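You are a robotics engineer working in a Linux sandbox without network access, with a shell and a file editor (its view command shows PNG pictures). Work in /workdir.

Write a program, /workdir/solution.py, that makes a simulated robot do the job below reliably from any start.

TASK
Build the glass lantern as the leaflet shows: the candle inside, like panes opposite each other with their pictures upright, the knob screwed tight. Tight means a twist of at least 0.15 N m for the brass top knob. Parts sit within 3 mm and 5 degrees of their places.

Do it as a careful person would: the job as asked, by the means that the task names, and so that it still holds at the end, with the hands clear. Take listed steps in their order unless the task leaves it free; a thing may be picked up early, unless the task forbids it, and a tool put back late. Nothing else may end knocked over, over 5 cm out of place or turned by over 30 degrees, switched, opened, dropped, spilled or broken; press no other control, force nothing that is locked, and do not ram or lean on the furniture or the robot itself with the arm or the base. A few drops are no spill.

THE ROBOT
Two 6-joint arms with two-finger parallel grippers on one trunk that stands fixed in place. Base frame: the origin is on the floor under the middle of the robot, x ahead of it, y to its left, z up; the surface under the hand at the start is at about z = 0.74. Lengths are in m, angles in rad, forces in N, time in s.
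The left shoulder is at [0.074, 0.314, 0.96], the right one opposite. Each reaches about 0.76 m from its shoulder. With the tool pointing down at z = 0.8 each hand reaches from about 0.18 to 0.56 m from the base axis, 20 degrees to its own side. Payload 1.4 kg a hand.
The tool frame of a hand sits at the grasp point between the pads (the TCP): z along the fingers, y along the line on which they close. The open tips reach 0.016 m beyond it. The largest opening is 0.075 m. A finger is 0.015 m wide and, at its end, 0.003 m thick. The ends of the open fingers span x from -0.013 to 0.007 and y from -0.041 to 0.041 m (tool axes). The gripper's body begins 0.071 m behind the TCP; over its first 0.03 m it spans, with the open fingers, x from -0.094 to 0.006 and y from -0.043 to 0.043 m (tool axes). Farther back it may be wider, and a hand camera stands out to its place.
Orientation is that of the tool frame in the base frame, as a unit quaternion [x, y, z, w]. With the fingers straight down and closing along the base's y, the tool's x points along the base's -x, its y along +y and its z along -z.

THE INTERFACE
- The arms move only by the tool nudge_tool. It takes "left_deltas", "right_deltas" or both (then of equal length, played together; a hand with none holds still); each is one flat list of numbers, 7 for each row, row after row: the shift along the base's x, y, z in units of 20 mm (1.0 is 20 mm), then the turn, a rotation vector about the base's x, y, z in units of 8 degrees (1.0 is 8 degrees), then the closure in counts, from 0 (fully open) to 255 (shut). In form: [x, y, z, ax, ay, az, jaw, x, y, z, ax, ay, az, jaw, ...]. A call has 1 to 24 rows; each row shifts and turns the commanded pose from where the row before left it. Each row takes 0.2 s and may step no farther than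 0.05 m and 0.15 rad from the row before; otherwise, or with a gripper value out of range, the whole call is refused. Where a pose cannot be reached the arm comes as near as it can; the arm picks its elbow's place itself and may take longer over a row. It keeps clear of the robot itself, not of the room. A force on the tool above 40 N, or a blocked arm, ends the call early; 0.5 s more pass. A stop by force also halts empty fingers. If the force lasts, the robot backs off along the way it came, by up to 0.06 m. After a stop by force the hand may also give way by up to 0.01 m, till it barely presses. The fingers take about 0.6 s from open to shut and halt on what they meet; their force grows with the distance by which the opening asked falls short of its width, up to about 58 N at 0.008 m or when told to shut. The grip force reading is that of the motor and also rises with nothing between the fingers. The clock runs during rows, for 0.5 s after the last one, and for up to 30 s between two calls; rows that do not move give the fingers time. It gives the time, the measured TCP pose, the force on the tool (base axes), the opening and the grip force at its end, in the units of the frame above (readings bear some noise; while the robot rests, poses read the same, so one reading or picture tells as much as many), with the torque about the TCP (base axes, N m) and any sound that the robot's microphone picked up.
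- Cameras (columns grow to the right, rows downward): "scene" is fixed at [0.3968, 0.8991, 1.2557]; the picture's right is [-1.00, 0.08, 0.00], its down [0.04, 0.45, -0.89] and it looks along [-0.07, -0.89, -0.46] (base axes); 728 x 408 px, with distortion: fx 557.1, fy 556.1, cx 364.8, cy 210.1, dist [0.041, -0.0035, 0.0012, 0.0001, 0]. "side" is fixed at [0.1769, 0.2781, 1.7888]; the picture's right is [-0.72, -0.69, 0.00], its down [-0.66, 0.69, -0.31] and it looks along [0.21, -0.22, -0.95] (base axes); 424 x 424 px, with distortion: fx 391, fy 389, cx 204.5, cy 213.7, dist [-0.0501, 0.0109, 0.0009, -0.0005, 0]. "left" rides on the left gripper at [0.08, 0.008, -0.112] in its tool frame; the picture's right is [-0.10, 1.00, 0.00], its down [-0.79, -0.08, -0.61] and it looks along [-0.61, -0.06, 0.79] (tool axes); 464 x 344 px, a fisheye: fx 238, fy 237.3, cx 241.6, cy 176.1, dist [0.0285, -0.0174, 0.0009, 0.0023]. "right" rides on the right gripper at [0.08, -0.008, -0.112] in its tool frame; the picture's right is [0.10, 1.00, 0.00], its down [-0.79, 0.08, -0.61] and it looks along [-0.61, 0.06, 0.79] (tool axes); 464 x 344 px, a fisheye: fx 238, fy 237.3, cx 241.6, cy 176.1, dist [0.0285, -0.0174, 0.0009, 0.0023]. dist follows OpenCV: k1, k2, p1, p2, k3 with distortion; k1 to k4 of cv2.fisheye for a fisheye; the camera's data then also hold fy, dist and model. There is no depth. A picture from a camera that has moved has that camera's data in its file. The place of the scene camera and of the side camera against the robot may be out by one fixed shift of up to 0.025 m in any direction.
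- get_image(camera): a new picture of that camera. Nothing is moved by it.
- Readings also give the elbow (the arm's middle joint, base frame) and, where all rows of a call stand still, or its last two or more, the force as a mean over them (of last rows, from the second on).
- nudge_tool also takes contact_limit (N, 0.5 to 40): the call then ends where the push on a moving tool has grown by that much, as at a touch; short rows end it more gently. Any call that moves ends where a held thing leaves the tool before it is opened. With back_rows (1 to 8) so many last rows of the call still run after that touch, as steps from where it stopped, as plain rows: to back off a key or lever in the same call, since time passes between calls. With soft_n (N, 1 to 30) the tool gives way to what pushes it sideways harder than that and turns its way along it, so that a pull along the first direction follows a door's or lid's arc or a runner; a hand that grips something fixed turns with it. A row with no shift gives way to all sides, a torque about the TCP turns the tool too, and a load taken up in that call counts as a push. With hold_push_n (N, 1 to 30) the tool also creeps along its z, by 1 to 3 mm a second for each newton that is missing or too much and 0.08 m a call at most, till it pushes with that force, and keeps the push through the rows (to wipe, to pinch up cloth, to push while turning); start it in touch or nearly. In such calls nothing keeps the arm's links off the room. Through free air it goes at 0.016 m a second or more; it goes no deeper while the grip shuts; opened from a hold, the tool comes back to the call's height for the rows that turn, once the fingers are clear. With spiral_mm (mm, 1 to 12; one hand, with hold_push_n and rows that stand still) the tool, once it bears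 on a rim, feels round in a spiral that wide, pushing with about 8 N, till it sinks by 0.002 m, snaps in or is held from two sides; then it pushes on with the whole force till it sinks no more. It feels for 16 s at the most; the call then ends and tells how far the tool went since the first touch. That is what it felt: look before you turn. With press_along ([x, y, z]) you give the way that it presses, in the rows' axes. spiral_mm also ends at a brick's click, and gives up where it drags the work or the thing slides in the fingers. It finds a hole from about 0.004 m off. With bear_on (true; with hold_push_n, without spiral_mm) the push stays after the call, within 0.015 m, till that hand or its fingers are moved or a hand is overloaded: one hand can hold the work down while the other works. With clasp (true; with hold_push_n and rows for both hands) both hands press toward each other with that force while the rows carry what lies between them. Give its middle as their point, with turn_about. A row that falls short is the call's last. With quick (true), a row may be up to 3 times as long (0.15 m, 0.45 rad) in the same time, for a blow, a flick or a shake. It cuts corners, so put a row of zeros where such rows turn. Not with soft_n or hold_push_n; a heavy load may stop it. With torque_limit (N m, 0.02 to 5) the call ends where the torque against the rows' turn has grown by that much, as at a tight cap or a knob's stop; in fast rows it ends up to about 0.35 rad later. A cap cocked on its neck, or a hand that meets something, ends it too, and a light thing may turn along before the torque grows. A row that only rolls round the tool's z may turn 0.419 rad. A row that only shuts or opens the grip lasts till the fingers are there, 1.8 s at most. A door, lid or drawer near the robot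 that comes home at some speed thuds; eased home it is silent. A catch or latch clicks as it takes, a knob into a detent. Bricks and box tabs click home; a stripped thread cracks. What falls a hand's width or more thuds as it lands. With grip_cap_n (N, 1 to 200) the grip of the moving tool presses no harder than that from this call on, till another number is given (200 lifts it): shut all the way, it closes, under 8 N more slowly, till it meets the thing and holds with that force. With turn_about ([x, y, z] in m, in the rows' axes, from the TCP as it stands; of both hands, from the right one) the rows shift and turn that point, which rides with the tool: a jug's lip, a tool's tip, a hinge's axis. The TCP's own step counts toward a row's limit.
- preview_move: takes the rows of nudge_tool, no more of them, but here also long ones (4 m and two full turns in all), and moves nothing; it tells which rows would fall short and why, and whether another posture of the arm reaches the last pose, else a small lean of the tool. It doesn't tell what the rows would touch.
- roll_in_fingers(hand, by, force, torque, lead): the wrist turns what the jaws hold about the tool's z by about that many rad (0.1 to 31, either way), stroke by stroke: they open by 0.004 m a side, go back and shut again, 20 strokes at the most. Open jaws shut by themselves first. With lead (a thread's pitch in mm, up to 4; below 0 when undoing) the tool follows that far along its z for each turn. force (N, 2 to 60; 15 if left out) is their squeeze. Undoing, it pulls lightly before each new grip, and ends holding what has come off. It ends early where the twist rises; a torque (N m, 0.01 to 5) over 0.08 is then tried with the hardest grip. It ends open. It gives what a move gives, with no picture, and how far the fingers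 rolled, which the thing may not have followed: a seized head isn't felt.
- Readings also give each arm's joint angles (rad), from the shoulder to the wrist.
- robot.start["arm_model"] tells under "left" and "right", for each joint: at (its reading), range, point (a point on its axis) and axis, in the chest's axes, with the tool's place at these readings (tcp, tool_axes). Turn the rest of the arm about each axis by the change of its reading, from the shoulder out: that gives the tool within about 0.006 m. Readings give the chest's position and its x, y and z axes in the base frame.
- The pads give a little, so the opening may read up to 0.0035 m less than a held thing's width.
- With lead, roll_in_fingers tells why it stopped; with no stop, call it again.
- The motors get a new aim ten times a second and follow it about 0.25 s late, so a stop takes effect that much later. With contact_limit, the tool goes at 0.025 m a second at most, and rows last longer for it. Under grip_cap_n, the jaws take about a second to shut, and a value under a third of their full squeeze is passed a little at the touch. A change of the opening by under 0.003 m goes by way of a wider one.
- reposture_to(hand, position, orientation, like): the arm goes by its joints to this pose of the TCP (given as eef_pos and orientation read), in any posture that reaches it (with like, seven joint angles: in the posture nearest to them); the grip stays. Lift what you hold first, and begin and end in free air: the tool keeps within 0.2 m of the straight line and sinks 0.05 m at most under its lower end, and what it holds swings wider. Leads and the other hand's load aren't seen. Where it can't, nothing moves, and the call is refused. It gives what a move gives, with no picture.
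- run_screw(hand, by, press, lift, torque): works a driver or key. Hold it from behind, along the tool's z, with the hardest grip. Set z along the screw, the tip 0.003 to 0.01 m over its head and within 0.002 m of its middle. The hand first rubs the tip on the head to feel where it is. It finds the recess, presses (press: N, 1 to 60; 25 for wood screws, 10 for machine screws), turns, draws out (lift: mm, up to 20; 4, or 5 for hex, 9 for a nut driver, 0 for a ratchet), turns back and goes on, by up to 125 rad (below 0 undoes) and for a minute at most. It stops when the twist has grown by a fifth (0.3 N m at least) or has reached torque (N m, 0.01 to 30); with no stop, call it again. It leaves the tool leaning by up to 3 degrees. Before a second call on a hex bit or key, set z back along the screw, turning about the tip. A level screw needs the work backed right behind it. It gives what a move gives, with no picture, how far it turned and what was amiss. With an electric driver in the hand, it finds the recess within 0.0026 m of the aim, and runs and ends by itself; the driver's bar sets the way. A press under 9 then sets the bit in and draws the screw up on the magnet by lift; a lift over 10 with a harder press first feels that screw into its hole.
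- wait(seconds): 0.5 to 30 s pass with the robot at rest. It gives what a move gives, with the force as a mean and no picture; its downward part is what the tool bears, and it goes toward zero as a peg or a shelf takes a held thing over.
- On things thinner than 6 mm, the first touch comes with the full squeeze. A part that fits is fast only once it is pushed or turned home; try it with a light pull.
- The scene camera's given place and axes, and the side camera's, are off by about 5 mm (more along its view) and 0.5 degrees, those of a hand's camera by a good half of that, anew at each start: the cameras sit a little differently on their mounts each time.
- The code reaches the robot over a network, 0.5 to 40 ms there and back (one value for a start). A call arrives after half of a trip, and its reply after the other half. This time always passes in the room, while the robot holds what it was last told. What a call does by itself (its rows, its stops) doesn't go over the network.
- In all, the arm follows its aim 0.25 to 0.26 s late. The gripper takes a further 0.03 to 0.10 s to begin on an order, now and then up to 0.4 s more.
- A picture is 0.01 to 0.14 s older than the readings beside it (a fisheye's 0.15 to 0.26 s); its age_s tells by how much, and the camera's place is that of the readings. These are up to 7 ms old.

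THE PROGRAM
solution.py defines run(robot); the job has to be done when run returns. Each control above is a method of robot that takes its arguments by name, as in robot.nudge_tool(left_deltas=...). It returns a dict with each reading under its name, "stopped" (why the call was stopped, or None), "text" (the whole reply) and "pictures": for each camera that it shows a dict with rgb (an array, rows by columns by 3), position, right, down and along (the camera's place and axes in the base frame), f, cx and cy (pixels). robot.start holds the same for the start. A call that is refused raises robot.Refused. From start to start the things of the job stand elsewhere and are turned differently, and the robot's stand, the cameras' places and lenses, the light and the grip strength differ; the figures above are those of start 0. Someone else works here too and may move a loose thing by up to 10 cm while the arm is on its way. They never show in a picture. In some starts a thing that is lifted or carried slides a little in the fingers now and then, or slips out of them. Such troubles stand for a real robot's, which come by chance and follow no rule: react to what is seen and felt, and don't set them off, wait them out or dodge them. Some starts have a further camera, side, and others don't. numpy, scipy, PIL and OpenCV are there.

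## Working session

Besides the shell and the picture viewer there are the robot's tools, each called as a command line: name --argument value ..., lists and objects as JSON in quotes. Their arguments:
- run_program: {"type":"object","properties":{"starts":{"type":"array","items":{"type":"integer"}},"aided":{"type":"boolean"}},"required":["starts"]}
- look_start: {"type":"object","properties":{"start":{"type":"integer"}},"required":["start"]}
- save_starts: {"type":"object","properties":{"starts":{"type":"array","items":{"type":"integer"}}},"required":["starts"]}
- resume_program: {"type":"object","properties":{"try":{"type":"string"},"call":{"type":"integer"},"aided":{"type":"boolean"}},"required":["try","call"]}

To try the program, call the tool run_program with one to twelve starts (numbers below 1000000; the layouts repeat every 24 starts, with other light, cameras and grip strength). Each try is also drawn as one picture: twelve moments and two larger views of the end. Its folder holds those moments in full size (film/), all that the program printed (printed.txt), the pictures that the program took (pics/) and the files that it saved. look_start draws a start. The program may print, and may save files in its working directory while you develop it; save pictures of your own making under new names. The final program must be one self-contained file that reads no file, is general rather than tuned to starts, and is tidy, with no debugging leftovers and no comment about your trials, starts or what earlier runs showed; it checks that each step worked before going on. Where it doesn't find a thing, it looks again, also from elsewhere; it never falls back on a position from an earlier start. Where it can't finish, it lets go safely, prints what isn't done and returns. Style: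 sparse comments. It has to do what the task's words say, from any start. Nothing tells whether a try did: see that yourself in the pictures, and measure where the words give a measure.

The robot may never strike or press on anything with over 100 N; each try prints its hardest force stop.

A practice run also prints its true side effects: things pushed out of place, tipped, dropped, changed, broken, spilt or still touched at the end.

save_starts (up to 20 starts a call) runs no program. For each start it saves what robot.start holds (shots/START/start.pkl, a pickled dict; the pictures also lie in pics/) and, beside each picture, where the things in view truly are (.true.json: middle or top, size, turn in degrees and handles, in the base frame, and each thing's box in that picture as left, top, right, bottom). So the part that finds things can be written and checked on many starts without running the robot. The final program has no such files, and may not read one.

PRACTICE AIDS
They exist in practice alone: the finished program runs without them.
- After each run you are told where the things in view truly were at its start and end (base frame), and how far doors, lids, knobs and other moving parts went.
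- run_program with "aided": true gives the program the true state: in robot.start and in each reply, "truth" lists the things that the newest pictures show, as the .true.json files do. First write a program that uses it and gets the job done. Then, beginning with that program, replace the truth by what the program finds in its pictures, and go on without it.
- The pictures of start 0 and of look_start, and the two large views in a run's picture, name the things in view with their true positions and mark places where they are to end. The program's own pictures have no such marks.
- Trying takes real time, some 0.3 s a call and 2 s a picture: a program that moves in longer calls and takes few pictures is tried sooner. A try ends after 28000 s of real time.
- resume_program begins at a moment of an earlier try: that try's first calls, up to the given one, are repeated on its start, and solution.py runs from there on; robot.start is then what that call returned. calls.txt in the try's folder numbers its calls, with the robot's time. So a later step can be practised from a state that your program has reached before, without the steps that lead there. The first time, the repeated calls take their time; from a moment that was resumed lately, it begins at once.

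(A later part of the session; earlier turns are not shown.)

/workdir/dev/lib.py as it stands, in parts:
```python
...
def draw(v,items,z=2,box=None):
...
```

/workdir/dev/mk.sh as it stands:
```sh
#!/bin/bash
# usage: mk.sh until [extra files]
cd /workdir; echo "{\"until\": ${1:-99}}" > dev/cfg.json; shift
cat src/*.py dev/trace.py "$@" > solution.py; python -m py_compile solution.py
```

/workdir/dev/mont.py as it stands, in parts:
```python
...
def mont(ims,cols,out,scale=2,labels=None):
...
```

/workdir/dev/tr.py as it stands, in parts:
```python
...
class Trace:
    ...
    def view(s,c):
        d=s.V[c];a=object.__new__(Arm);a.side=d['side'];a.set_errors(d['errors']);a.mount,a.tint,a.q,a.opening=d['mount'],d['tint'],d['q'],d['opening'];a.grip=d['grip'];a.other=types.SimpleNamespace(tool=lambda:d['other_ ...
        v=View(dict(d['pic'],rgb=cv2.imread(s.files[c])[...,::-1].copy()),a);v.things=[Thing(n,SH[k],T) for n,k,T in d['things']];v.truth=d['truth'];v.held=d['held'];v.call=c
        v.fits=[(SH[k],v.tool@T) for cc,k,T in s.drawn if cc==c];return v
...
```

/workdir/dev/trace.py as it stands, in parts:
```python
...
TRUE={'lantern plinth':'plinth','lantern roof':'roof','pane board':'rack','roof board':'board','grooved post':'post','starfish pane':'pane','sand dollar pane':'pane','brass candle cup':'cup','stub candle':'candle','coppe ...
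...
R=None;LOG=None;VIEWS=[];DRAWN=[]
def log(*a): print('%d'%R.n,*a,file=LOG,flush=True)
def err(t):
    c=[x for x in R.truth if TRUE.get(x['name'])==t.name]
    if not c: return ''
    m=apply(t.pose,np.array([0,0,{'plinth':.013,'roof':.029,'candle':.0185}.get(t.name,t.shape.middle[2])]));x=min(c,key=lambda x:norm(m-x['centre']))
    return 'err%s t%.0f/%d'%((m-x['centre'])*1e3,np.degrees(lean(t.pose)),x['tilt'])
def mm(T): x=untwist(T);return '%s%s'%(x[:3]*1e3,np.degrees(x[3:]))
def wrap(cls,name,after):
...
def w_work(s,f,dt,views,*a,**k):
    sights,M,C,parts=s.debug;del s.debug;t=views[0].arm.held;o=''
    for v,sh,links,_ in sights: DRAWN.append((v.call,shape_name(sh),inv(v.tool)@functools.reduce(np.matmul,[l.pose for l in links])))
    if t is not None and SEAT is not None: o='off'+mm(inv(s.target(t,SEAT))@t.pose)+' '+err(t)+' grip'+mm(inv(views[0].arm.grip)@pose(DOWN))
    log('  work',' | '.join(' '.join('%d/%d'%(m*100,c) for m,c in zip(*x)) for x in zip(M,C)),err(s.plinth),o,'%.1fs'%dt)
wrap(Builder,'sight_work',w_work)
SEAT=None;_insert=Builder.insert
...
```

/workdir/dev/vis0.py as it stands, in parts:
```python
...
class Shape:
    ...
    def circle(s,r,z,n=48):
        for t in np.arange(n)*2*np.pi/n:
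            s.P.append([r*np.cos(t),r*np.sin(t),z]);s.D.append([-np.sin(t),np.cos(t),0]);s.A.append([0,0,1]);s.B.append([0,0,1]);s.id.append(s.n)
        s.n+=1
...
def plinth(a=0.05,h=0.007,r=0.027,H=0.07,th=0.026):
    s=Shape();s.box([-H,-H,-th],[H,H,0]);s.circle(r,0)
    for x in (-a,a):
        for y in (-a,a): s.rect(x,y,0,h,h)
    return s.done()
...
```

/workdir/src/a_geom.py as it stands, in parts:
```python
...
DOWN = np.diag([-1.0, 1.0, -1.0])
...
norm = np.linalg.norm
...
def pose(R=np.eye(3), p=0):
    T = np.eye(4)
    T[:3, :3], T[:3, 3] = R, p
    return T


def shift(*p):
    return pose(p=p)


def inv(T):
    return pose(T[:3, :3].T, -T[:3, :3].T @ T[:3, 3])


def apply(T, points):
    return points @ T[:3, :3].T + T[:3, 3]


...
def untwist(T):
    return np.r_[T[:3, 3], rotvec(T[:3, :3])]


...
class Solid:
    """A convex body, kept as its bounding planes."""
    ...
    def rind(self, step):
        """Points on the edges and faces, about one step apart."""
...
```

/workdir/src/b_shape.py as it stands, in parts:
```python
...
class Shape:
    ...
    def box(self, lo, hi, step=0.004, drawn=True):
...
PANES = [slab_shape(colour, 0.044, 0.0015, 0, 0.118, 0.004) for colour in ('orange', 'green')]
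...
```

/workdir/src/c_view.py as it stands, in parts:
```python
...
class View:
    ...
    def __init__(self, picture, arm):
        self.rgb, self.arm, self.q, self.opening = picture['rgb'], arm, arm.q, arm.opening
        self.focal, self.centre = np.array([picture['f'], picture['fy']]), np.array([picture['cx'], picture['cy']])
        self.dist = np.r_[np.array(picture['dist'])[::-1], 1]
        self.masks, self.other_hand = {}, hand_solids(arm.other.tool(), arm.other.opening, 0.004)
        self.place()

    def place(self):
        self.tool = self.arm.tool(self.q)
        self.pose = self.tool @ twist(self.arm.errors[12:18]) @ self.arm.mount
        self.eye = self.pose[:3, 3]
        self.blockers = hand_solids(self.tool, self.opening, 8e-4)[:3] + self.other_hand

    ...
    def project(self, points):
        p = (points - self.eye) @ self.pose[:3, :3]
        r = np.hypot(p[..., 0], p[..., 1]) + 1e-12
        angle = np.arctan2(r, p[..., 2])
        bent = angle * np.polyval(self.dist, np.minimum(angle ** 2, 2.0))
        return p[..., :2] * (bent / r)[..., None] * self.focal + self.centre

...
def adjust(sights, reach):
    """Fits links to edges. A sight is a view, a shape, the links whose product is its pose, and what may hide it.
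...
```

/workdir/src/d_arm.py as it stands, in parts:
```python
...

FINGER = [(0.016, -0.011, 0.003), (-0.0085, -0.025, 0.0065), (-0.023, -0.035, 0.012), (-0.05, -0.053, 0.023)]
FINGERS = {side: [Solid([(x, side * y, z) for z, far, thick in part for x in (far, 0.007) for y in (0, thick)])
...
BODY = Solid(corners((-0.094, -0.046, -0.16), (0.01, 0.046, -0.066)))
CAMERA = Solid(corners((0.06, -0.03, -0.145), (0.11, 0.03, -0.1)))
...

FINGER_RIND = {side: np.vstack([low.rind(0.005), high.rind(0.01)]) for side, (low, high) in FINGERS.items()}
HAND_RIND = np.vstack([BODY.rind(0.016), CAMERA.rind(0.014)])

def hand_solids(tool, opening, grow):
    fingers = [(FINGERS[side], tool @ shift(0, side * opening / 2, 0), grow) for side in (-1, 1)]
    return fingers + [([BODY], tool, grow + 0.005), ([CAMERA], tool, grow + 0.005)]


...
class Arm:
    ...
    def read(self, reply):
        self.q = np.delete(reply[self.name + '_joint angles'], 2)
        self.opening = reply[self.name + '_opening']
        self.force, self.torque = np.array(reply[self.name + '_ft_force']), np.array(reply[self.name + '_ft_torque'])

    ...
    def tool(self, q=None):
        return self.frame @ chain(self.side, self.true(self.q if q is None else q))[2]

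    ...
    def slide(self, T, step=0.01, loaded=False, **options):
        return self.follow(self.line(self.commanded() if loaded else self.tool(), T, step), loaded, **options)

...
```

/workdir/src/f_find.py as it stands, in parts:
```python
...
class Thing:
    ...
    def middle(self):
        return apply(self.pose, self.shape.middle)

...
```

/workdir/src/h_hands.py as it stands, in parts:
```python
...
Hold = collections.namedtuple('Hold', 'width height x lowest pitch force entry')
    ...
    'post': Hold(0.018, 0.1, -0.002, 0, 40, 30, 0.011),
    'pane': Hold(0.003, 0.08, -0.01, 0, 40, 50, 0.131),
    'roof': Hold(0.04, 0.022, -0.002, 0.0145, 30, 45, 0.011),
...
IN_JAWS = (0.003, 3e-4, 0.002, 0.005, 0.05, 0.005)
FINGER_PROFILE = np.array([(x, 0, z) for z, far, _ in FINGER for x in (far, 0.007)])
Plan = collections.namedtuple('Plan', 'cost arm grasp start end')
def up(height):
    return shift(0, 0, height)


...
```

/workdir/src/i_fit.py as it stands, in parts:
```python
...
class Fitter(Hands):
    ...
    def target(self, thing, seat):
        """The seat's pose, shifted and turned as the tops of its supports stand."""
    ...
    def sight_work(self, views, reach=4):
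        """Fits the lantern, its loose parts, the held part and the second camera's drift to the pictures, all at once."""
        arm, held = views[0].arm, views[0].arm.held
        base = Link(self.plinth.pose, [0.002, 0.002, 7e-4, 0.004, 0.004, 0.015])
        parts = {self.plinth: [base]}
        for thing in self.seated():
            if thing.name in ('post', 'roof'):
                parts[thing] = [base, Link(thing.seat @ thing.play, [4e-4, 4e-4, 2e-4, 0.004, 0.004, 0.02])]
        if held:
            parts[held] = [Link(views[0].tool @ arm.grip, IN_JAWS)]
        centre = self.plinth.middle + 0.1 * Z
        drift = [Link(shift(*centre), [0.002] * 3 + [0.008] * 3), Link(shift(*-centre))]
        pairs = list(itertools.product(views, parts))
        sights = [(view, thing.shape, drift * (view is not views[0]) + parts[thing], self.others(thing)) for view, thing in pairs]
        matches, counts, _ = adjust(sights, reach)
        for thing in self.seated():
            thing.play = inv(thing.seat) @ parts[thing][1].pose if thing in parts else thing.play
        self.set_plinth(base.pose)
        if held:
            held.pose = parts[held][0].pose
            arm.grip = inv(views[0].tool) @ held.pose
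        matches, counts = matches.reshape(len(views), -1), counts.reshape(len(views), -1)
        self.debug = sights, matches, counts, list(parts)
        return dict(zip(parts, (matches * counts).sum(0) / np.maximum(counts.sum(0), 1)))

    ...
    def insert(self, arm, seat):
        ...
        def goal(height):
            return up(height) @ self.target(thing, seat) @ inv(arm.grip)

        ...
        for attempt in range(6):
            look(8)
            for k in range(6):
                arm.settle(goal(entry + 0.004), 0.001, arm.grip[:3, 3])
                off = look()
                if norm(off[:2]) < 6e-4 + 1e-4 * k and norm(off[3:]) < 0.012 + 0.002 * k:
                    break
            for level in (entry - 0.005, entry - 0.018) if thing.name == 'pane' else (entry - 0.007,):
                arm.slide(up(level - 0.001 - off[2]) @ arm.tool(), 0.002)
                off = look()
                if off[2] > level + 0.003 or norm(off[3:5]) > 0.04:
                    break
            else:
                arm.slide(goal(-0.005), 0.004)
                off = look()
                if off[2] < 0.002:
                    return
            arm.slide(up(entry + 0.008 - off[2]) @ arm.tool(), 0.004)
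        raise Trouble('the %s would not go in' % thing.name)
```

```bash
cd /workdir; cat runs/013*/log.txt | cut -c1-260 | head -70
```

```text
294 RESUMED /workdir/runs/007_start32/state8.pkl 0.0
294  plan pane left cost 0.73 pitch -0 0.0s
294   route 3 0.1s
297   resight pane True m0.86 f0.65 n112 err[-0.4  0.6  0.1] t4/4 0.0s
297   route 3 0.0s
305  insert pane
305   route 3 0.1s
311   work 72/184 72/46 76/119 65/171 69/168 57/74 | 78/22 69/153 62/146 77/94 79/85 95/88 err[ 1.6 -1.4  0.2] t0/0 off[  2.7   2.7 148.8][-1.4 -0.1 -0.4] err[-0.   1.2  0.6] t2/0 grip[-10.2  -2.6  86.9][ 1.2 -0.3  0.6] 0.3s
316   work 74/188 86/48 70/119 70/170 72/168 60/76 | 78/22 69/153 61/145 83/93 81/85 94/88 err[-0.2 -0.5 -0.1] t0/0 off[  1.1  -1.7 134.3][ 0.  -0.   0.1] err[-0.4  2.2  0.8] t0/1 grip[-10.1  -2.8  87. ][ 1.4 -0.2  0.4] 0.2s
320   work 74/188 78/46 77/118 70/170 70/168 61/76 | 78/22 70/153 61/145 84/93 80/85 88/88 err[ 0.4 -0.8  0. ] t0/0 off[ -0.1  -0.9 134.8][-0.1  0.1  0.2] err[-0.7  0.9  0.4] t1/1 grip[-10.1  -2.9  87. ][ 1.4 -0.3  0.3] 0.2s
322   work 74/188 76/47 78/119 71/170 70/168 60/76 | 78/22 70/153 60/145 83/93 80/85 88/88 err[ 0.4 -0.7  0.1] t1/0 off[ -0.1  -0.8 134.8][-0.1  0.1  0.4] err[-0.8  1.   0.4] t1/1 grip[-10.   -3.   86.9][ 1.4 -0.3  0.1] 0.2s
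324   work 73/188 81/48 80/119 72/170 70/168 61/76 | 76/22 69/153 60/145 84/93 82/85 88/88 err[ 0.4 -0.7  0.1] t1/0 off[ -0.1  -0.8 134.8][-0.1  0.1  0.5] err[-0.7  1.1  0.5] t1/1 grip[-10.1  -3.1  86.9][ 1.5 -0.3  0. ] 0.2s
325     slide [ -0.3  -0.3 126.6][-0.1  0.1  0.7] aim z 125.0 F [ 0.9 -1.2 -0.4]
327   work 72/189 73/34 46/116 72/170 71/168 64/72 | 76/22 70/153 64/145 83/93 80/85 89/87 err[ 1.  -0.6  0.3] t1/0 off[ -0.6   0.6 126.2][-0.   0.4  0.5] err[-0.9  1.7  1. ] t1/1 grip[-10.   -3.   87.1][ 1.5 -0.4  0. ] 0.2s
328     slide [ -1.4  -1.  112.5][-0.2  0.2  0.7] aim z 112.0 F [0.5 0.2 0.9]
330   work 74/187 62/37 52/117 72/170 73/168 64/64 | 77/21 70/144 67/135 85/93 82/85 90/79 err[ 0.9 -1.3  0. ] t1/0 off[ -0.5   0.4 112.7][-0.1  0.3  0.5] err[-1.   0.9  0.2] t1/1 grip[-10.   -3.   87.2][ 1.4 -0.5  0.2] 0.2s
332     slide [-1.  -0.4  2.7][-0.   0.   0.1] aim z -5.0 F [-0.4  0.3  6. ]
334   work 84/170 0/0 85/116 82/167 89/108 0/0 | 0/0 69/114 77/101 83/93 81/85 95/12 err[ 0.8 -1.1 -0.9] t0/0 off[0.3 1.3 2.6][-0.6 -0.2 -0.4] err[ 1.5  1.9 -1.3] t1/1 grip[-11.9  -3.   87.7][ 1.5 -0.5  0.2] 0.2s
336     slide [  5.7  -5.1 129.9][-0.5 -0.3  0.3] aim z 139.0 F [ 0.2 -0.1 -1.1]
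338   work 75/186 66/68 51/119 68/170 71/168 63/74 | 74/19 70/150 64/145 83/94 79/83 94/86 err[ 0.9 -0.5 -0. ] t1/0 off[  3.2  -5.7 130. ][ 0.  -0.5  0.1] err[-0.2  1.5  0.6] t1/1 grip[-10.2  -2.9  87.2][ 1.4 -0.2  0.3] 0.3s
342   work 74/187 74/53 68/119 71/170 76/168 62/76 | 79/21 70/152 64/145 82/93 80/84 91/88 err[ 0.9 -0.5  0.3] t1/0 off[  0.7  -1.6 135.8][ 0.2  0.1 -0.2] err[-0.1  1.6  1.5] t0/1 grip[-10.2  -2.9  87.1][ 1.4 -0.2  0.2] 0.2s
344   work 74/186 75/53 75/119 71/170 74/168 64/76 | 77/21 70/152 64/145 82/93 80/84 92/88 err[ 0.9 -0.5  0.4] t1/0 off[  0.9  -1.6 135.8][ 0.2  0.1 -0.1] err[-0.1  1.7  1.6] t0/1 grip[-10.2  -3.   87. ][ 1.4 -0.2  0.1] 0.2s
346   work 74/186 75/53 68/119 71/170 75/168 61/76 | 78/20 70/152 64/145 82/93 81/84 92/88 err[ 0.9 -0.5  0.4] t1/0 off[  0.9  -1.6 135.8][ 0.2  0.1 -0.1] err[-0.1  1.6  1.6] t0/1 grip[-10.2  -3.   87. ][ 1.4 -0.2  0.2] 0.2s
348   work 73/186 76/53 64/119 73/170 75/168 61/76 | 77/19 70/152 63/145 83/93 79/84 92/88 err[ 0.9 -0.5  0.4] t1/0 off[  0.8  -1.6 135.8][ 0.3  0.1 -0.1] err[-0.1  1.6  1.6] t0/1 grip[-10.2  -3.   87. ][ 1.4 -0.2  0.1] 0.2s
350   work 74/186 75/53 70/119 71/170 73/168 61/76 | 77/19 70/152 63/145 82/93 80/84 92/88 err[ 0.9 -0.5  0.3] t1/0 off[  0.9  -1.5 135.8][0.3 0.1 0. ] err[-0.1  1.7  1.5] t0/1 grip[-10.3  -3.   87.1][ 1.4 -0.2  0.1] 0.2s
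352   work 74/186 75/53 68/119 72/170 74/168 61/76 | 78/18 71/152 64/145 82/93 80/84 92/88 err[ 0.8 -0.5  0.4] t1/0 off[  0.9  -1.5 135.9][0.3 0.1 0.1] err[-0.2  1.7  1.6] t0/1 grip[-10.2  -3.   87. ][ 1.4 -0.2  0. ] 0.2s
353     slide [  1.8  -2.9 126.5][ 0.2 -0.   0. ] aim z 125.0 F [ 2.7 -1.5  0.9]
355   work 76/186 91/47 72/119 73/170 73/168 63/76 | 73/16 71/150 65/145 83/93 80/83 90/86 err[ 1.6 -0.2 -0. ] t1/0 off[  0.7  -1.2 126.6][ 0.2 -0.2  0.2] err[-1.3  1.9  0.9] t1/1 grip[-9.  -3.1 87.4][ 1.4  0.2 -0.1] 0.2s
356     slide [  0.2  -1.4 112.1][ 0.1 -0.1  0.1] aim z 112.0 F [ 0.4 -0.6 -0.9]
358   work 74/187 77/37 50/119 73/170 75/168 66/64 | 76/18 70/143 68/136 82/92 79/84 87/82 err[ 1.2 -0.1 -0.1] t1/0 off[  0.5   0.3 112. ][0.  0.2 0.3] err[-0.6  2.3  0.3] t1/1 grip[-10.3  -3.2  87.4][ 1.4 -0.3 -0.2] 0.2s
360     slide [-0.2 -1.2  2.6][-0.3 -0.3  0.1] aim z -5.0 F [-0.8  0.4  6. ]
362   work 84/171 0/0 86/116 83/167 86/108 0/0 | 0/0 73/109 79/95 83/93 80/84 92/12 err[ 0.7 -1.1 -0.9] t0/0 off[-0.7  1.7  2.1][-0.8  0.2  0.5] err[ 0.4  1.3 -2.1] t1/1 grip[-11.5  -3.2  88.2][ 1.5 -1.1 -0.2] 0.2s
364     slide [  4.8  -5.7 128.8][-0.7  0.2  0.4] aim z 139.0 F [-0.7  0.2 -3.1]
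366   work 74/186 76/73 50/119 72/171 71/168 58/76 | 71/16 69/151 63/145 82/94 78/83 93/87 err[ 1.3 -0.6 -0.1] t1/0 off[  2.9  -5.5 129.6][-0.2 -0.7  0.3] err[-0.2  1.9  0.9] t1/1 grip[-9.9 -3.1 87.2][ 1.4 -0.1 -0. ] 0.3s
369   work 73/186 80/58 62/119 72/170 73/168 61/76 | 71/17 68/153 64/145 81/93 78/83 93/88 err[ 0.1  1.1 -0.2] t1/0 off[  1.3  -3.3 134.5][ 0.1  0.  -0.3] err[-1.1  3.   0.7] t1/1 grip[-10.   -3.1  87.2][ 1.4 -0.   0. ] 0.2s
374   work 74/186 68/48 77/119 72/170 73/168 59/76 | 70/14 69/153 65/145 82/92 80/83 91/88 err[ 1.2 -0.2 -0.1] t1/0 off[ -1.   -0.4 135.5][0.1 0.4 0.1] err[-0.5  1.6  0.6] t1/1 grip[-9.9 -3.  86.9][ 1.5 -0.3  0.1] 0.2s
377   work 75/186 87/51 56/118 75/170 69/168 59/76 | 73/15 70/153 64/145 82/92 81/83 92/88 err[ 0.8 -1.1  0. ] t1/0 off[  0.8  -1.7 134.9][-0.2  0.   0.3] err[-0.   1.4  1.3] t1/1 grip[-10.3  -3.   87.2][ 1.4 -0.1  0.1] 0.2s
379   work 75/187 89/51 57/119 73/170 71/168 61/74 | 72/16 69/153 63/145 80/93 79/83 92/88 err[ 0.8 -1.1  0. ] t1/0 off[  0.8  -1.8 134.9][-0.1 -0.   0.3] err[0.  1.3 1.3] t1/1 grip[-10.3  -2.9  87.2][ 1.4 -0.1  0.2] 0.2s
381   work 75/187 89/51 56/119 73/170 70/168 59/74 | 75/17 70/153 64/145 81/92 79/83 92/88 err[ 0.8 -1.1  0.1] t1/0 off[  0.8  -1.7 134.9][-0.1  0.   0.4] err[-0.   1.4  1.3] t1/1 grip[-10.3  -3.   87.1][ 1.4 -0.1  0.1] 0.2s
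383   work 75/187 89/51 54/119 75/170 69/168 61/74 | 72/16 70/153 64/145 82/92 80/83 92/88 err[ 0.8 -1.1  0. ] t1/0 off[  0.9  -1.7 134.9][-0.  -0.   0.4] err[0.  1.3 1.2] t1/1 grip[-10.3  -2.9  87.2][ 1.3 -0.1  0.2] 0.2s
384     slide [  1.2  -2.9 126.2][0.1 0.1 0.2] aim z 125.0 F [ 0.8  0.1 -0.1]
386   work 76/187 79/47 72/119 74/170 71/168 62/76 | 70/16 70/152 63/145 81/92 79/83 90/86 err[ 0.6 -0.3 -0.4] t1/0 off[  0.4  -1.5 126.4][-0.   0.2  0.4] err[-0.4  1.9  0.3] t1/1 grip[-10.2  -3.   87.3][ 1.4 -0.3  0. ] 0.2s
387     slide [ -0.7  -8.2 120.4][-1.6  0.2  0.2] aim z 112.0 F [ 1.9 -0.1  6.3]
389   work 72/185 77/62 53/112 75/170 73/168 59/70 | 75/17 68/142 63/136 83/91 82/83 93/87 err[ 1.2  0.2 -0.8] t0/0 off[ -0.3  -1.7 120.6][-2.2  0.1  0.1] err[ 0.6  1.8 -0.4] t2/1 grip[-10.6  -3.   87.1][ 1.3 -0.1  0.2] 0.2s
390     slide [  0.   -3.7 129.5][-1.1  0.3  0.1] aim z 139.0 F [-0.4  1.4 -0.6]
392   work 73/187 80/53 60/119 74/170 73/168 62/76 | 70/17 69/153 65/145 84/92 80/83 90/88 err[ 0.7  0.9 -0.5] t1/0 off[ -0.6  -3.8 129.4][-0.7  0.2  0.4] err[-0.8  2.5  0.2] t2/1 grip[-9.3 -3.  87.3][1.5 0.1 0.2] 0.3s
397   work 75/186 90/51 69/119 72/170 73/168 59/76 | 74/15 70/153 64/145 82/91 81/83 94/87 err[-0.2 -0.3 -0.4] t1/0 off[  2.1  -1.3 135.2][ 0.4  0.1 -0.1] err[-0.7  1.5  0.1] t0/1 grip[-10.3  -2.9  87.2][ 1.4 -0.2  0.2] 0.2s
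400   work 71/186 87/51 56/119 74/170 72/168 62/76 | 73/16 70/153 64/145 82/91 82/83 88/88 err[ 0.7 -0.9 -0.4] t1/0 off[  0.1  -1.5 134. ][ 0.4 -0.1  0.1] err[-1.3  0.7 -0.3] t1/1 grip[-9.2 -3.  87.8][1.4 0.3 0.1] 0.2s
402   work 71/186 86/50 58/119 74/170 71/168 58/76 | 72/15 71/153 64/145 80/91 82/83 88/88 err[ 0.7 -1.  -0.3] t1/0 off[  0.1  -1.5 134. ][ 0.4 -0.   0.2] err[-1.3  0.8 -0.2] t1/1 grip[-9.2 -3.1 87.7][ 1.4  0.3 -0. ] 0.2s
405   work 74/186 82/56 59/118 70/170 69/168 60/76 | 73/14 70/153 64/145 81/91 81/83 94/88 err[ 1.  -0.2 -0.2] t1/0 off[ -1.2  -3.1 134.4][ 0.1  0.6 -0.2] err[-0.4  2.4  0.3] t1/1 grip[-10.1  -2.9  87.3][ 1.4 -0.3  0.2] 0.2s
409   work 75/186 68/66 70/119 73/170 73/168 60/76 | 77/14 71/153 63/145 81/91 81/83 91/88 err[ 1.3  0.  -0.5] t1/0 off[ -0.2  -3.1 135.9][-0.5 -0.2  0.1] err[-0.4  1.9 -0.4] t1/0 grip[-9.9 -2.9 87.2][ 1.4 -0.2  0.2] 0.2s
411   work 75/186 74/64 69/119 73/170 73/168 60/76 | 73/15 71/153 63/145 80/91 82/83 91/88 err[ 1.3  0.  -0.6] t1/0 off[ -0.2  -3.1 136. ][-0.5 -0.1 -0. ] err[-0.3  1.9 -0.4] t1/0 grip[-10.1  -2.9  87.2][ 1.4 -0.2  0.3] 0.2s
412     slide [  1.1  -5.3 126.7][-0.5 -0.1  0.1] aim z 125.0 F [ 0.2 -0.2 -0.7]
414   work 72/191 77/58 65/118 75/170 73/168 63/76 | 73/14 70/152 65/145 79/91 80/83 87/87 err[ 1.7  0.9 -0.6] t1/0 off[  0.6  -3.5 126.3][-0.5 -0.1  0.1] err[-0.2  2.6 -0.1] t1/0 grip[-10.   -3.   87.6][ 1.4 -0.2  0.2] 0.2s
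415     slide [  0.3 -12.4 121. ][-2.  -0.3 -0.1] aim z 112.0 F [ 0.8 -0.2  6.1]
417   work 73/190 70/84 54/113 74/170 73/168 59/76 | 73/14 71/139 66/136 76/91 81/82 84/88 err[ 1.6 -0.  -0.4] t0/0 off[  0.6  -4.6 121.3][-2.8  0.1  0.2] err[-0.3  1.6  0.6] t3/1 grip[-9.9 -2.8 86.6][ 1.5 -0.4  0.3] 0.2s
418     slide [ -0.9  -5.3 127.7][-1.5  0.6  0.3] aim z 139.0 F [ 0.   0.7 -1.7]
420   work 76/188 81/58 73/117 73/170 71/168 62/70 | 71/16 71/153 68/145 79/92 80/83 90/87 err[ 0.7 -0.2 -0. ] t1/0 off[ -0.3  -4.8 127.2][-0.7  0.3  0.6] err[-0.7  1.3  0.3] t2/0 grip[-10.2  -2.9  87.3][ 1.5 -0.4  0.4] 0.3s
426   work 73/191 78/56 69/119 74/170 73/168 61/76 | 70/13 71/153 65/145 80/91 82/83 95/88 err[ 0.7  0.1 -0.5] t1/0 off[ -0.4  -3.  135.2][ 0.2 -0.2 -0.4] err[-0.6  1.4 -0.1] t1/1 grip[-10.   -2.9  87.4][ 1.5 -0.2  0.4] 0.2s
428   work 73/192 81/57 73/119 75/170 73/168 60/76 | 73/13 71/153 65/145 80/91 79/83 95/88 err[ 0.7  0.1 -0.6] t1/0 off[ -0.4  -3.  135.2][ 0.2 -0.2 -0.5] err[-0.7  1.3 -0.2] t1/1 grip[-10.   -2.9  87.5][ 1.5 -0.2  0.4] 0.2s
430   work 73/192 83/57 72/119 75/170 73/168 61/76 | 73/13 71/153 65/145 78/91 79/83 95/88 err[ 0.7  0.1 -0.6] t1/0 off[ -0.4  -3.1 135.2][ 0.2 -0.2 -0.5] err[-0.6  1.3 -0.2] t1/1 grip[-10.   -2.9  87.5][ 1.5 -0.2  0.4] 0.2s
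432   work 73/192 84/56 69/119 74/170 73/168 62/76 | 72/13 70/153 65/145 78/91 80/83 94/88 err[ 0.7  0.1 -0.6] t1/0 off[ -0.4  -3.1 135.3][ 0.2 -0.1 -0.6] err[-0.5  1.3 -0.2] t1/1 grip[-10.1  -2.8  87.4][ 1.4 -0.3  0.5] 0.2s
434   work 73/192 80/56 70/119 76/170 72/168 59/76 | 74/13 71/153 65/145 78/91 80/83 95/88 err[ 0.7  0.1 -0.6] t1/0 off[ -0.5  -3.2 135.3][ 0.1 -0.2 -0.6] err[-0.7  1.2 -0.2] t1/1 grip[-9.9 -2.8 87.4][ 1.5 -0.2  0.5] 0.2s
436   work 73/192 81/56 67/118 75/170 72/168 61/76 | 73/13 71/153 64/145 78/91 80/83 95/88 err[ 0.7  0.1 -0.6] t1/0 off[ -0.5  -3.2 135.3][ 0.2 -0.2 -0.6] err[-0.6  1.2 -0.2] t1/1 grip[-10.   -2.8  87.4][ 1.5 -0.3  0.6] 0.2s
437     slide [ -0.7  -5.2 124.8][ 0.1 -0.1 -0.6] aim z 125.0 F [-1.5  0.7 -2.2]
439   work 74/192 92/47 56/116 73/170 72/168 60/70 | 71/13 70/153 67/145 78/91 81/83 90/86 err[ 0.8 -0.3 -0.1] t1/0 off[ -0.3  -2.3 124.1][ 0.2 -0.1 -0.6] err[-0.9  1.6  0.1] t1/1 grip[-9.9 -2.7 87.6][ 1.4 -0.2  0.6] 0.2s
440     slide [ -0.5  -8.5 120.6][-0.9 -0.1 -0.6] aim z 112.0 F [ 1. -1.  6.]
442   work 73/191 86/69 48/116 76/170 71/168 64/70 | 74/12 72/141 62/139 79/91 83/83 91/87 err[ 1.1  0.2 -0.4] t1/0 off[ -0.2  -4.3 121.3][-1.1 -0.1 -2.1] err[-0.1  1.5  0.3] t2/1 grip[-10.4  -2.5  87. ][ 1.3 -0.2  0.9] 0.2s
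443     slide [ -1.5  -6.7 131.3][-0.7  0.2 -1.1] aim z 139.0 F [ 0.7  0.3 -1.3]
445   work 72/191 78/73 26/112 77/170 75/168 58/76 | 69/14 71/153 67/146 80/91 81/82 93/88 err[ 1.  -0.  -0.1] t1/0 off[ -1.4  -3.3 130.6][-0.6 -0.  -2.6] err[-1.   1.8  0.8] t2/0 grip[-9.5 -2.7 87.5][1.4 0.2 0.8] 0.3s
```

```bash
cd /workdir; cat > /tmp/a.py <<'E'
exec(open('/workdir/dev/tr.py').read().split("if sys.argv[0]")[0])
t=Trace('013');C=[(0,255,0),(255,0,255),(255,255,0),(0,0,255)]
def ov(c,z,box=None,raw=False):
    v=t.view(c);im=draw(v,[] if raw else [(sh,T,C[i%4],[x for x in v.things if norm(x.middle-apply(T,sh.middle))>.012 and x.name!='board']) for i,(sh,T) in enumerate(v.fits)],z)
    return im if box is None else im[int(box[1]*z):int(box[3]*z),int(box[0]*z):int(box[2]*z)]
mont([ov(323,4,(200,30,290,230)),ov(323,4,(200,30,290,230),True),ov(324,4,(150,0,330,200)),ov(334,4,(150,0,330,200),True)],4,'v/a.png',1)
im=cv2.imread('v/a.png');cv2.imwrite('v/a.png',np.hstack([im[:,:360],im[:,720:1080],im[:,1440:]])[:, :])
E
python /tmp/a.py
```

```text
(no output)
```

View /workdir/v/a.png

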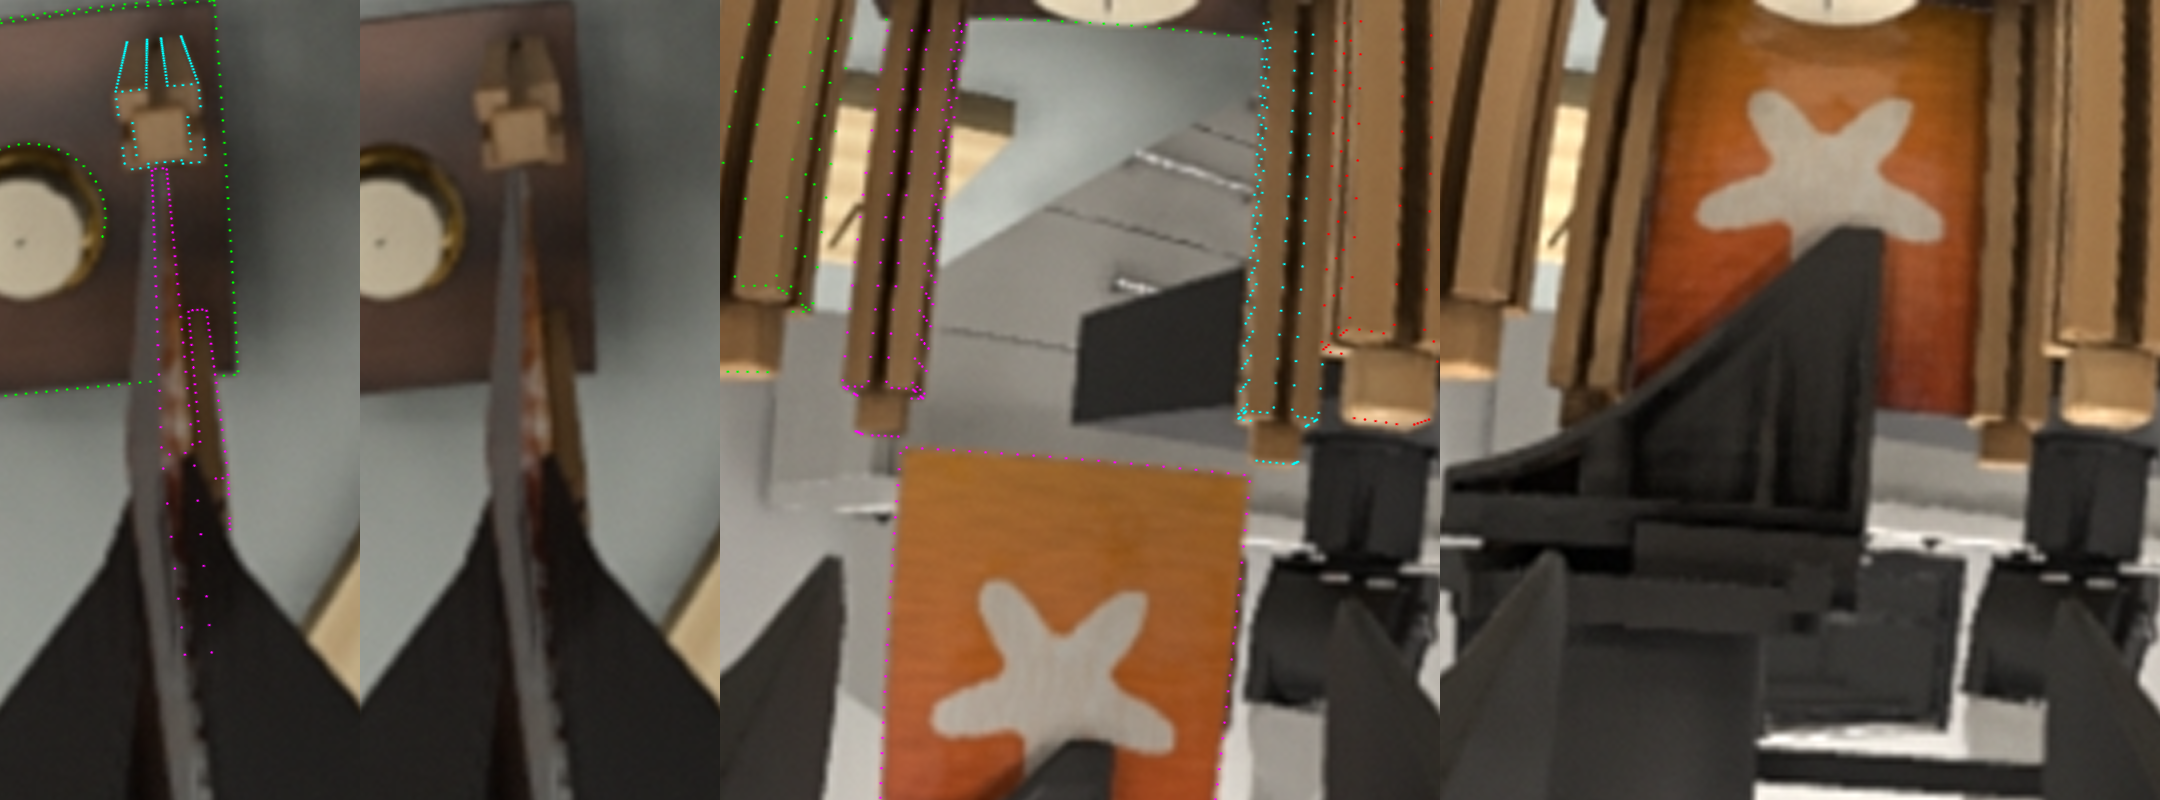

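```bash
cd /workdir; cat > /tmp/a.py <<'E'
exec(open('/workdir/dev/tr.py').read().split("if sys.argv[0]")[0])
t=Trace('013');ims=[]
for c in(324,334):
    v=t.view(c);z=3.5;im=cv2.resize((255*(v.rgb[...,::-1]/255)**.55).astype(np.uint8),None,fx=z,fy=z,interpolation=cv2.INTER_CUBIC)
    own=t.view(c-1);pane=[T for sh,T in v.fits if sh in PANES][0];pane0=[T for sh,T in own.fits if sh in PANES][0];tool=pane@inv(pane0)@own.tool
    side=np.sign(apply(inv(tool),v.eye)[1]);print(apply(inv(tool),v.eye))
    def dot(p,col): u=(v.project(apply(tool,np.array(p)))+.5)*z-.5;cv2.circle(im,(int(u[0]),int(u[1])),2,col,-1)
    for x in np.arange(-.1,.011,.01):
        for zz in np.arange(-.07,.021,.01): dot([x,side*.0015,zz],(0,255,255) if abs(x)<1e-6 or abs(zz)<1e-6 or abs(x+.05)<1e-6 else (0,200,0))
    for zz,far,th in FINGER+[(-.066,-.066,.023)]: dot([far,side*.0015,zz],(0,0,255));dot([far,side*(.0015+th),zz],(255,0,255))
    ims.append(im[int((130 if c==324 else 30)*z):int((310 if c==324 else 210)*z),int(110*z):int(320*z)])
mont(ims,2,'v/a.png',1)
E
python /tmp/a.py
```

```text
[ 0.   -0.24  0.06]
[-0.   -0.24 -0.07]
```

View /workdir/v/a.png

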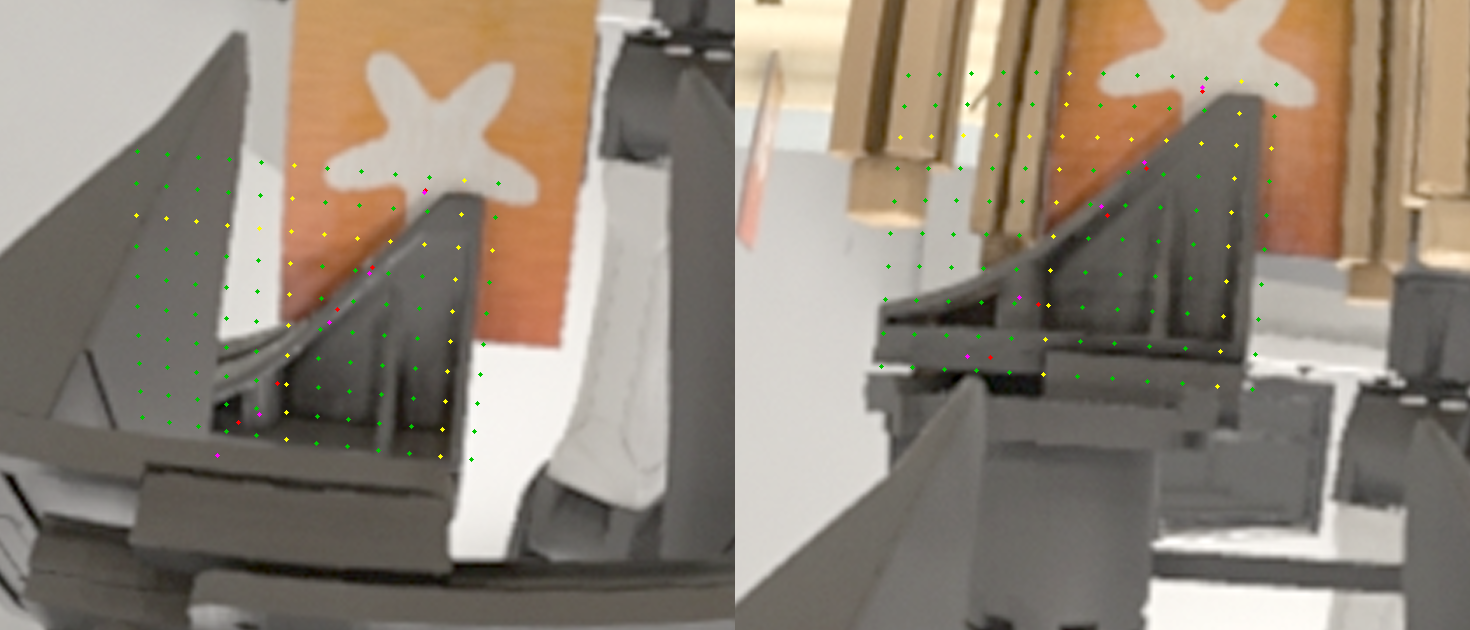

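```bash
cd /workdir; python - <<'E'
p='src/d_arm.py';s=open(p).read()
a=s.index("FINGER = [");b=s.index("BODY = ")
s=s[:a]+'''# Sections of a finger: z, the far end of its x, and its inner and outer y.
FINGER = [[(0.016, -0.011, 0, 0.003), (-0.0085, -0.025, 0, 0.0065)],
          [(-0.0085, -0.025, 0, 0.0065), (-0.023, -0.035, 0, 0.012), (-0.05, -0.053, 0, 0.023), (-0.066, -0.066, 0, 0.023)],
          [(0.008, -0.015, 0.002, 0.004), (-0.023, -0.048, 0.002, 0.009)],
          [(-0.023, -0.048, 0.002, 0.009), (-0.046, -0.094, 0.002, 0.016), (-0.066, -0.094, 0.002, 0.023)]]
FINGERS = {side: [Solid([(x, side * y, z) for z, far, *ys in part for x in (far, 0.007) for y in ys]) for part in FINGER] for side in (-1, 1)}
'''+s[b:]
s=s.replace("FINGER_RIND = {side: np.vstack([low.rind(0.005), high.rind(0.01)]) for side, (low, high) in FINGERS.items()}",
"FINGER_RIND = {side: np.vstack([part.rind(step) for part, step in zip(FINGERS[side], (0.005, 0.012, 0.007, 0.01))]) for side in (-1, 1)}")
s=s.replace('''def hand_solids(tool, opening, grow):
    fingers = [(FINGERS[side], tool @ shift(0, side * opening / 2, 0), grow) for side in (-1, 1)]
    return fingers + [([BODY], tool, grow + 0.005), ([CAMERA], tool, grow + 0.005)]
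''','''def hand_solids(tool, opening, own):
    """What a hand hides from its own camera, or from the other one."""
    fingers = [(FINGERS[side][:2 if own else 4], tool @ shift(0, side * opening / 2, 0), 8e-4 if own else 0.003) for side in (-1, 1)]
    return fingers + [([BODY] if own else [BODY, CAMERA], tool, 0.006)]
''')
open(p,'w').write(s)
p='src/c_view.py';s=open(p).read()
s=s.replace("arm.other.opening, 0.004)","arm.other.opening, own=False)").replace("hand_solids(self.tool, self.opening, 8e-4)[:3]","hand_solids(self.tool, self.opening, own=True)")
open(p,'w').write(s)
p='src/h_hands.py';s=open(p).read()
s=s.replace("Hold(0.003, 0.08, -0.01, 0, 40, 50, 0.131)","Hold(0.003, 0.09, -0.024, 0, 40, 50, 0.131)")
s=s.replace("FINGER_PROFILE = np.array([(x, 0, z) for z, far, _ in FINGER for x in (far, 0.007)])","FINGER_PROFILE = np.vstack([part.points for part in FINGERS[1]])")
open(p,'w').write(s)
p='src/i_fit.py';s=open(p).read()
s=s.replace("        matches, counts, _ = adjust(sights, reach)\n","        adjust([sight for sight in sights if sight[0] is not views[0] or sight[1] not in PANES], reach)  # edge on, a pane misleads\n        matches, counts, _ = adjust(sights, 1.5)\n")
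s=s.replace("return up(height) @ self.target(thing, seat) @ inv(arm.grip)","return self.target(thing, seat) @ up(height) @ inv(arm.grip)")
s=s.replace("arm.slide(up(level - 0.001 - off[2]) @ arm.tool(), 0.002)","arm.slide(shift(*(level - 0.001 - off[2]) * self.plinth.pose[:3, 2]) @ arm.tool(), 0.002)")
s=s.replace("arm.slide(up(entry + 0.008 - off[2]) @ arm.tool(), 0.004)","arm.slide(goal(entry + 0.008), 0.004, loaded=True)")
open(p,'w').write(s)
s=open('dev/trace.py').read()
s=s.replace("' '.join('%d/%d'%(m*100,c) for m,c in zip(*x))","' '.join('%d'%(m*100) if c>15 else '-' for m,c in zip(*x))")
s=s.replace(",err(s.plinth),o,'%.1fs'%dt)",",o or err(s.plinth))").replace("' '+err(t)+' grip'+mm(inv(views[0].arm.grip)@pose(DOWN))","' '+rel(t)+' g'+mm(inv(views[0].arm.grip)@pose(DOWN))")
s=s.replace("def mm(T): x=untwist(T);return '%s%s'%(x[:3]*1e3,np.degrees(x[3:]))","""def nums(x): return '['+' '.join('%.1f'%v for v in x)+']'
def mm(T): x=untwist(T);return nums(x[:3]*1e3)+nums(np.degrees(x[3:]))
def terr(t):
    c=[x for x in R.truth if TRUE.get(x['name'])==t.name]
    if not c: return None,0
    m=apply(t.pose,np.array([0,0,{'plinth':.013,'roof':.029,'candle':.0185}.get(t.name,t.shape.middle[2])]));x=min(c,key=lambda x:norm(m-x['centre']));return (m-x['centre'])*1e3,x['tilt']
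def rel(t):
    (a,k),(b,_)=terr(t),terr(B.plinth)
    return '' if a is None or b is None else 'rel%s t%d'%(nums((a-b)@(B.plinth.pose@SEAT)[:3,:3]),k)""")
s=s.replace("'err%s t%.0f/%d'%((m-x['centre'])*1e3,","'err%s t%.0f/%d'%(nums((m-x['centre'])*1e3),")
open('dev/trace.py','w').write(s)
E
cat > dev/lg.sh <<'E'
#!/bin/bash
# usage: lg.sh RUN [grep -v pattern]
cat /workdir/runs/$1*/log.txt | grep -v -E "route |${2:-NOTHING}" | cut -c1-${W:-190}
E
chmod +x dev/lg.sh; dev/mk.sh 14
```

```text
(no output)
```

resume_program --try "007_start32" --call 294 --aided true

```text
start 32: the program ran to its end; ended at 444 s after 41 calls; force stops 0; side effects: none; picture: runs/014_start32/film.png
truly, at the start (base frame, m): lantern plinth middle [0.409, 0.143, 0.753], turned 132.0 degrees; grooved post middle [0.304, 0.343, 0.818], turned -86.0 degrees; grooved post middle [0.368, 0.347, 0.818], turned -86.0 degrees; grooved post middle [0.432, 0.351, 0.818], turned -86.0 degrees; grooved post middle [0.496, 0.355, 0.818], turned -86.0 degrees; sand dollar pane middle [0.363, 0.467, 0.805], turned -86.0 degrees; starfish pane middle [0.3, 0.463, 0.805], turned -86.0 degrees; starfish pane middle [0.427, 0.471, 0.805], turned -86.0 degrees; sand dollar pane middle [0.491, 0.475, 0.805], turned -86.0 degrees; brass candle cup middle [0.233, 0.22, 0.752], turned 40.0 degrees; stub candle middle [0.236, 0.051, 0.758], turned 133.0 degrees; lantern roof middle [0.502, -0.039, 0.778], turned -93.0 degrees; copper cowl middle [0.486, -0.286, 0.76], turned 165.0 degrees; brass top knob middle [0.232, -0.14, 0.754], turned -42.0 degrees; pane board middle [0.395, 0.429, 0.749], turned -86.0 degrees; roof board middle [0.404, -0.18, 0.746], turned -90.0 degrees
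truly, at the end (base frame, m): lantern plinth middle [0.323, 0.121, 0.753], turned 120.0 degrees; grooved post middle [0.341, 0.19, 0.826], turned -151.0 degrees; grooved post middle [0.254, 0.14, 0.826], turned -150.0 degrees; grooved post middle [0.304, 0.053, 0.826], turned -150.0 degrees; grooved post middle [0.391, 0.103, 0.826], turned -150.0 degrees; sand dollar pane middle [0.364, 0.467, 0.805], turned -86.0 degrees; starfish pane middle [0.297, 0.165, 0.825], turned -150.0 degrees; starfish pane middle [0.428, 0.471, 0.805], turned -86.0 degrees; sand dollar pane middle [0.492, 0.475, 0.805], turned -86.0 degrees; brass candle cup middle [0.323, 0.122, 0.766], turned 25.0 degrees; stub candle middle [0.323, 0.122, 0.776], turned 163.0 degrees; lantern roof middle [0.502, -0.039, 0.778], turned -93.0 degrees; copper cowl middle [0.486, -0.286, 0.76], turned 165.0 degrees; brass top knob middle [0.232, -0.14, 0.754], turned -42.0 degrees; roof board middle [0.404, -0.18, 0.746], turned -90.0 degrees; pane board middle [0.395, 0.429, 0.749], turned -86.0 degrees
FAILED 9 Trouble('no spot for the pane')
```

```bash
cd /workdir; dev/lg.sh 014 | wc -l; dev/lg.sh 014 | head -120
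```

```text
73
294 RESUMED /workdir/runs/007_start32/state8.pkl 0.0
294  plan pane left cost 0.78 pitch -0 0.0s
297   resight pane True m0.86 f0.70 n104 err[0.9 0.9 0.3] t4/4 0.0s
305  insert pane
311   work 76 72 78 74 67 65 | - 69 63 69 79 96 off[5.3 2.7 146.9][-0.4 -0.5 0.0] rel[-0.3 0.7 1.7] t0 g[-23.3 -0.4 97.2][0.2 0.0 0.1]
314   work 77 67 81 73 65 73 | - 68 63 67 78 96 off[-1.5 1.3 135.8][0.1 0.2 0.1] rel[-0.8 1.3 1.5] t0 g[-23.1 -0.4 97.3][0.2 -0.1 0.0]
318   work 78 89 81 73 74 74 | - 67 64 69 79 94 off[0.2 -1.5 134.1][-0.1 0.1 -0.3] rel[-0.0 0.2 0.9] t0 g[-23.2 -0.5 97.2][0.3 -0.1 0.0]
323   work 76 66 85 73 67 72 | - 67 65 69 77 96 off[-0.6 -0.1 135.0][-0.0 0.1 0.0] rel[-0.2 1.2 0.8] t0 g[-23.2 -0.4 97.2][0.3 -0.0 0.0]
324     slide [-1.9 1.1 126.0][0.1 0.2 0.2] aim z 125.0 F [ 0.3 -0.9 -1.6]
326   work 77 83 63 76 70 79 | - 68 66 82 78 93 off[-0.8 1.8 125.6][0.1 0.1 0.1] rel[-0.5 1.1 0.3] t0 g[-22.5 -0.5 97.6][0.3 0.2 -0.0]
327     slide [-0.3 0.2 113.7][-0.2 -0.1 0.2] aim z 112.0 F [0.7 0.  0.2]
329   work 77 46 78 74 70 76 | - 71 67 75 77 92 off[-0.3 0.2 113.4][-0.1 0.1 0.0] rel[-0.3 0.5 1.1] t0 g[-23.1 -0.5 97.3][0.2 -0.1 0.0]
331     slide [-0.6 0.5 0.5][-0.5 -0.1 0.3] aim z -5.0 F [ 0.6 -0.3  2.8]
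333   work 86 - 85 88 83 - | - 73 78 83 80 - off[-0.7 -0.1 0.9][-0.5 -0.2 0.4] rel[0.2 -0.1 0.6] t0 g[-23.1 -0.5 97.3][0.2 -0.1 0.0]
333  inserted [-1.2 0.5 0.9][-0.5 -0.2 0.3] F [ 0.6 -0.3  2.8]
335 STEP 8 done; resume at call 335 clock 444 cpu 3
335  plan pane None 0.0s
335  plan pane None 0.0s
335  plan pane None 0.0s
335  plan pane None 0.0s
335  plan pane None 0.0s
335  plan pane None 0.0s
335  plan pane None 0.0s
335  plan pane None 0.0s
335  plan pane None 0.0s
335  plan pane None 0.0s
335  plan pane None 0.0s
335  plan pane None 0.0s
335  plan pane None 0.0s
335  plan pane None 0.0s
335  plan pane None 0.0s
335  plan pane None 0.0s
335  plan pane None 0.0s
335  plan pane None 0.0s
335  plan pane None 0.0s
335  plan pane None 0.0s
335  plan pane None 0.0s
335  plan pane None 0.0s
335  plan pane None 0.0s
335  plan pane None 0.0s
335  plan pane None 0.0s
335  plan pane None 0.0s
335  plan pane None 0.0s
335  plan pane None 0.0s
335  plan pane None 0.0s
335  plan pane None 0.0s
335  plan pane None 0.0s
335  plan pane None 0.0s
335  plan pane None 0.0s
335  plan pane None 0.0s
335  plan pane None 0.0s
335  plan pane None 0.0s
335  plan pane None 0.0s
335  plan pane None 0.0s
335  plan pane None 0.0s
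335  plan pane None 0.0s
335  plan pane None 0.0s
335 Traceback (most recent call last):
  File "solution.py", line 1565, in run
    t0=time.process_time();step();f=os.path.abspath('state%d.pkl'%(k+1))
                           ~~~~^^
  File "solution.py", line 1460, in <lambda>
    steps += [lambda k=k: self.fit_in(self.panes[k], PANE_SEATS[k]) for k in range(4)]
                          ~~~~~~~~~~~^^^^^^^^^^^^^^^^^^^^^^^^^^^^^^
  File "solution.py", line 1451, in fit_in
    plan = self.bring(thing, seat)
  File "solution.py", line 1444, in bring
    self.stage(thing, self.plinth.pose, lambda: self.plan(*task, self.arms, steepest))
    ~~~~~~~~~~^^^^^^^^^^^^^^^^^^^^^^^^^^^^^^^^^^^^^^^^^^^^^^^^^^^^^^^^^^^^^^^^^^^^^^^^
  File "solution.py", line 1424, in stage
    raise Trouble('no spot for the %s' % thing.name)
<run_path>.Trouble: no spot for the pane
```

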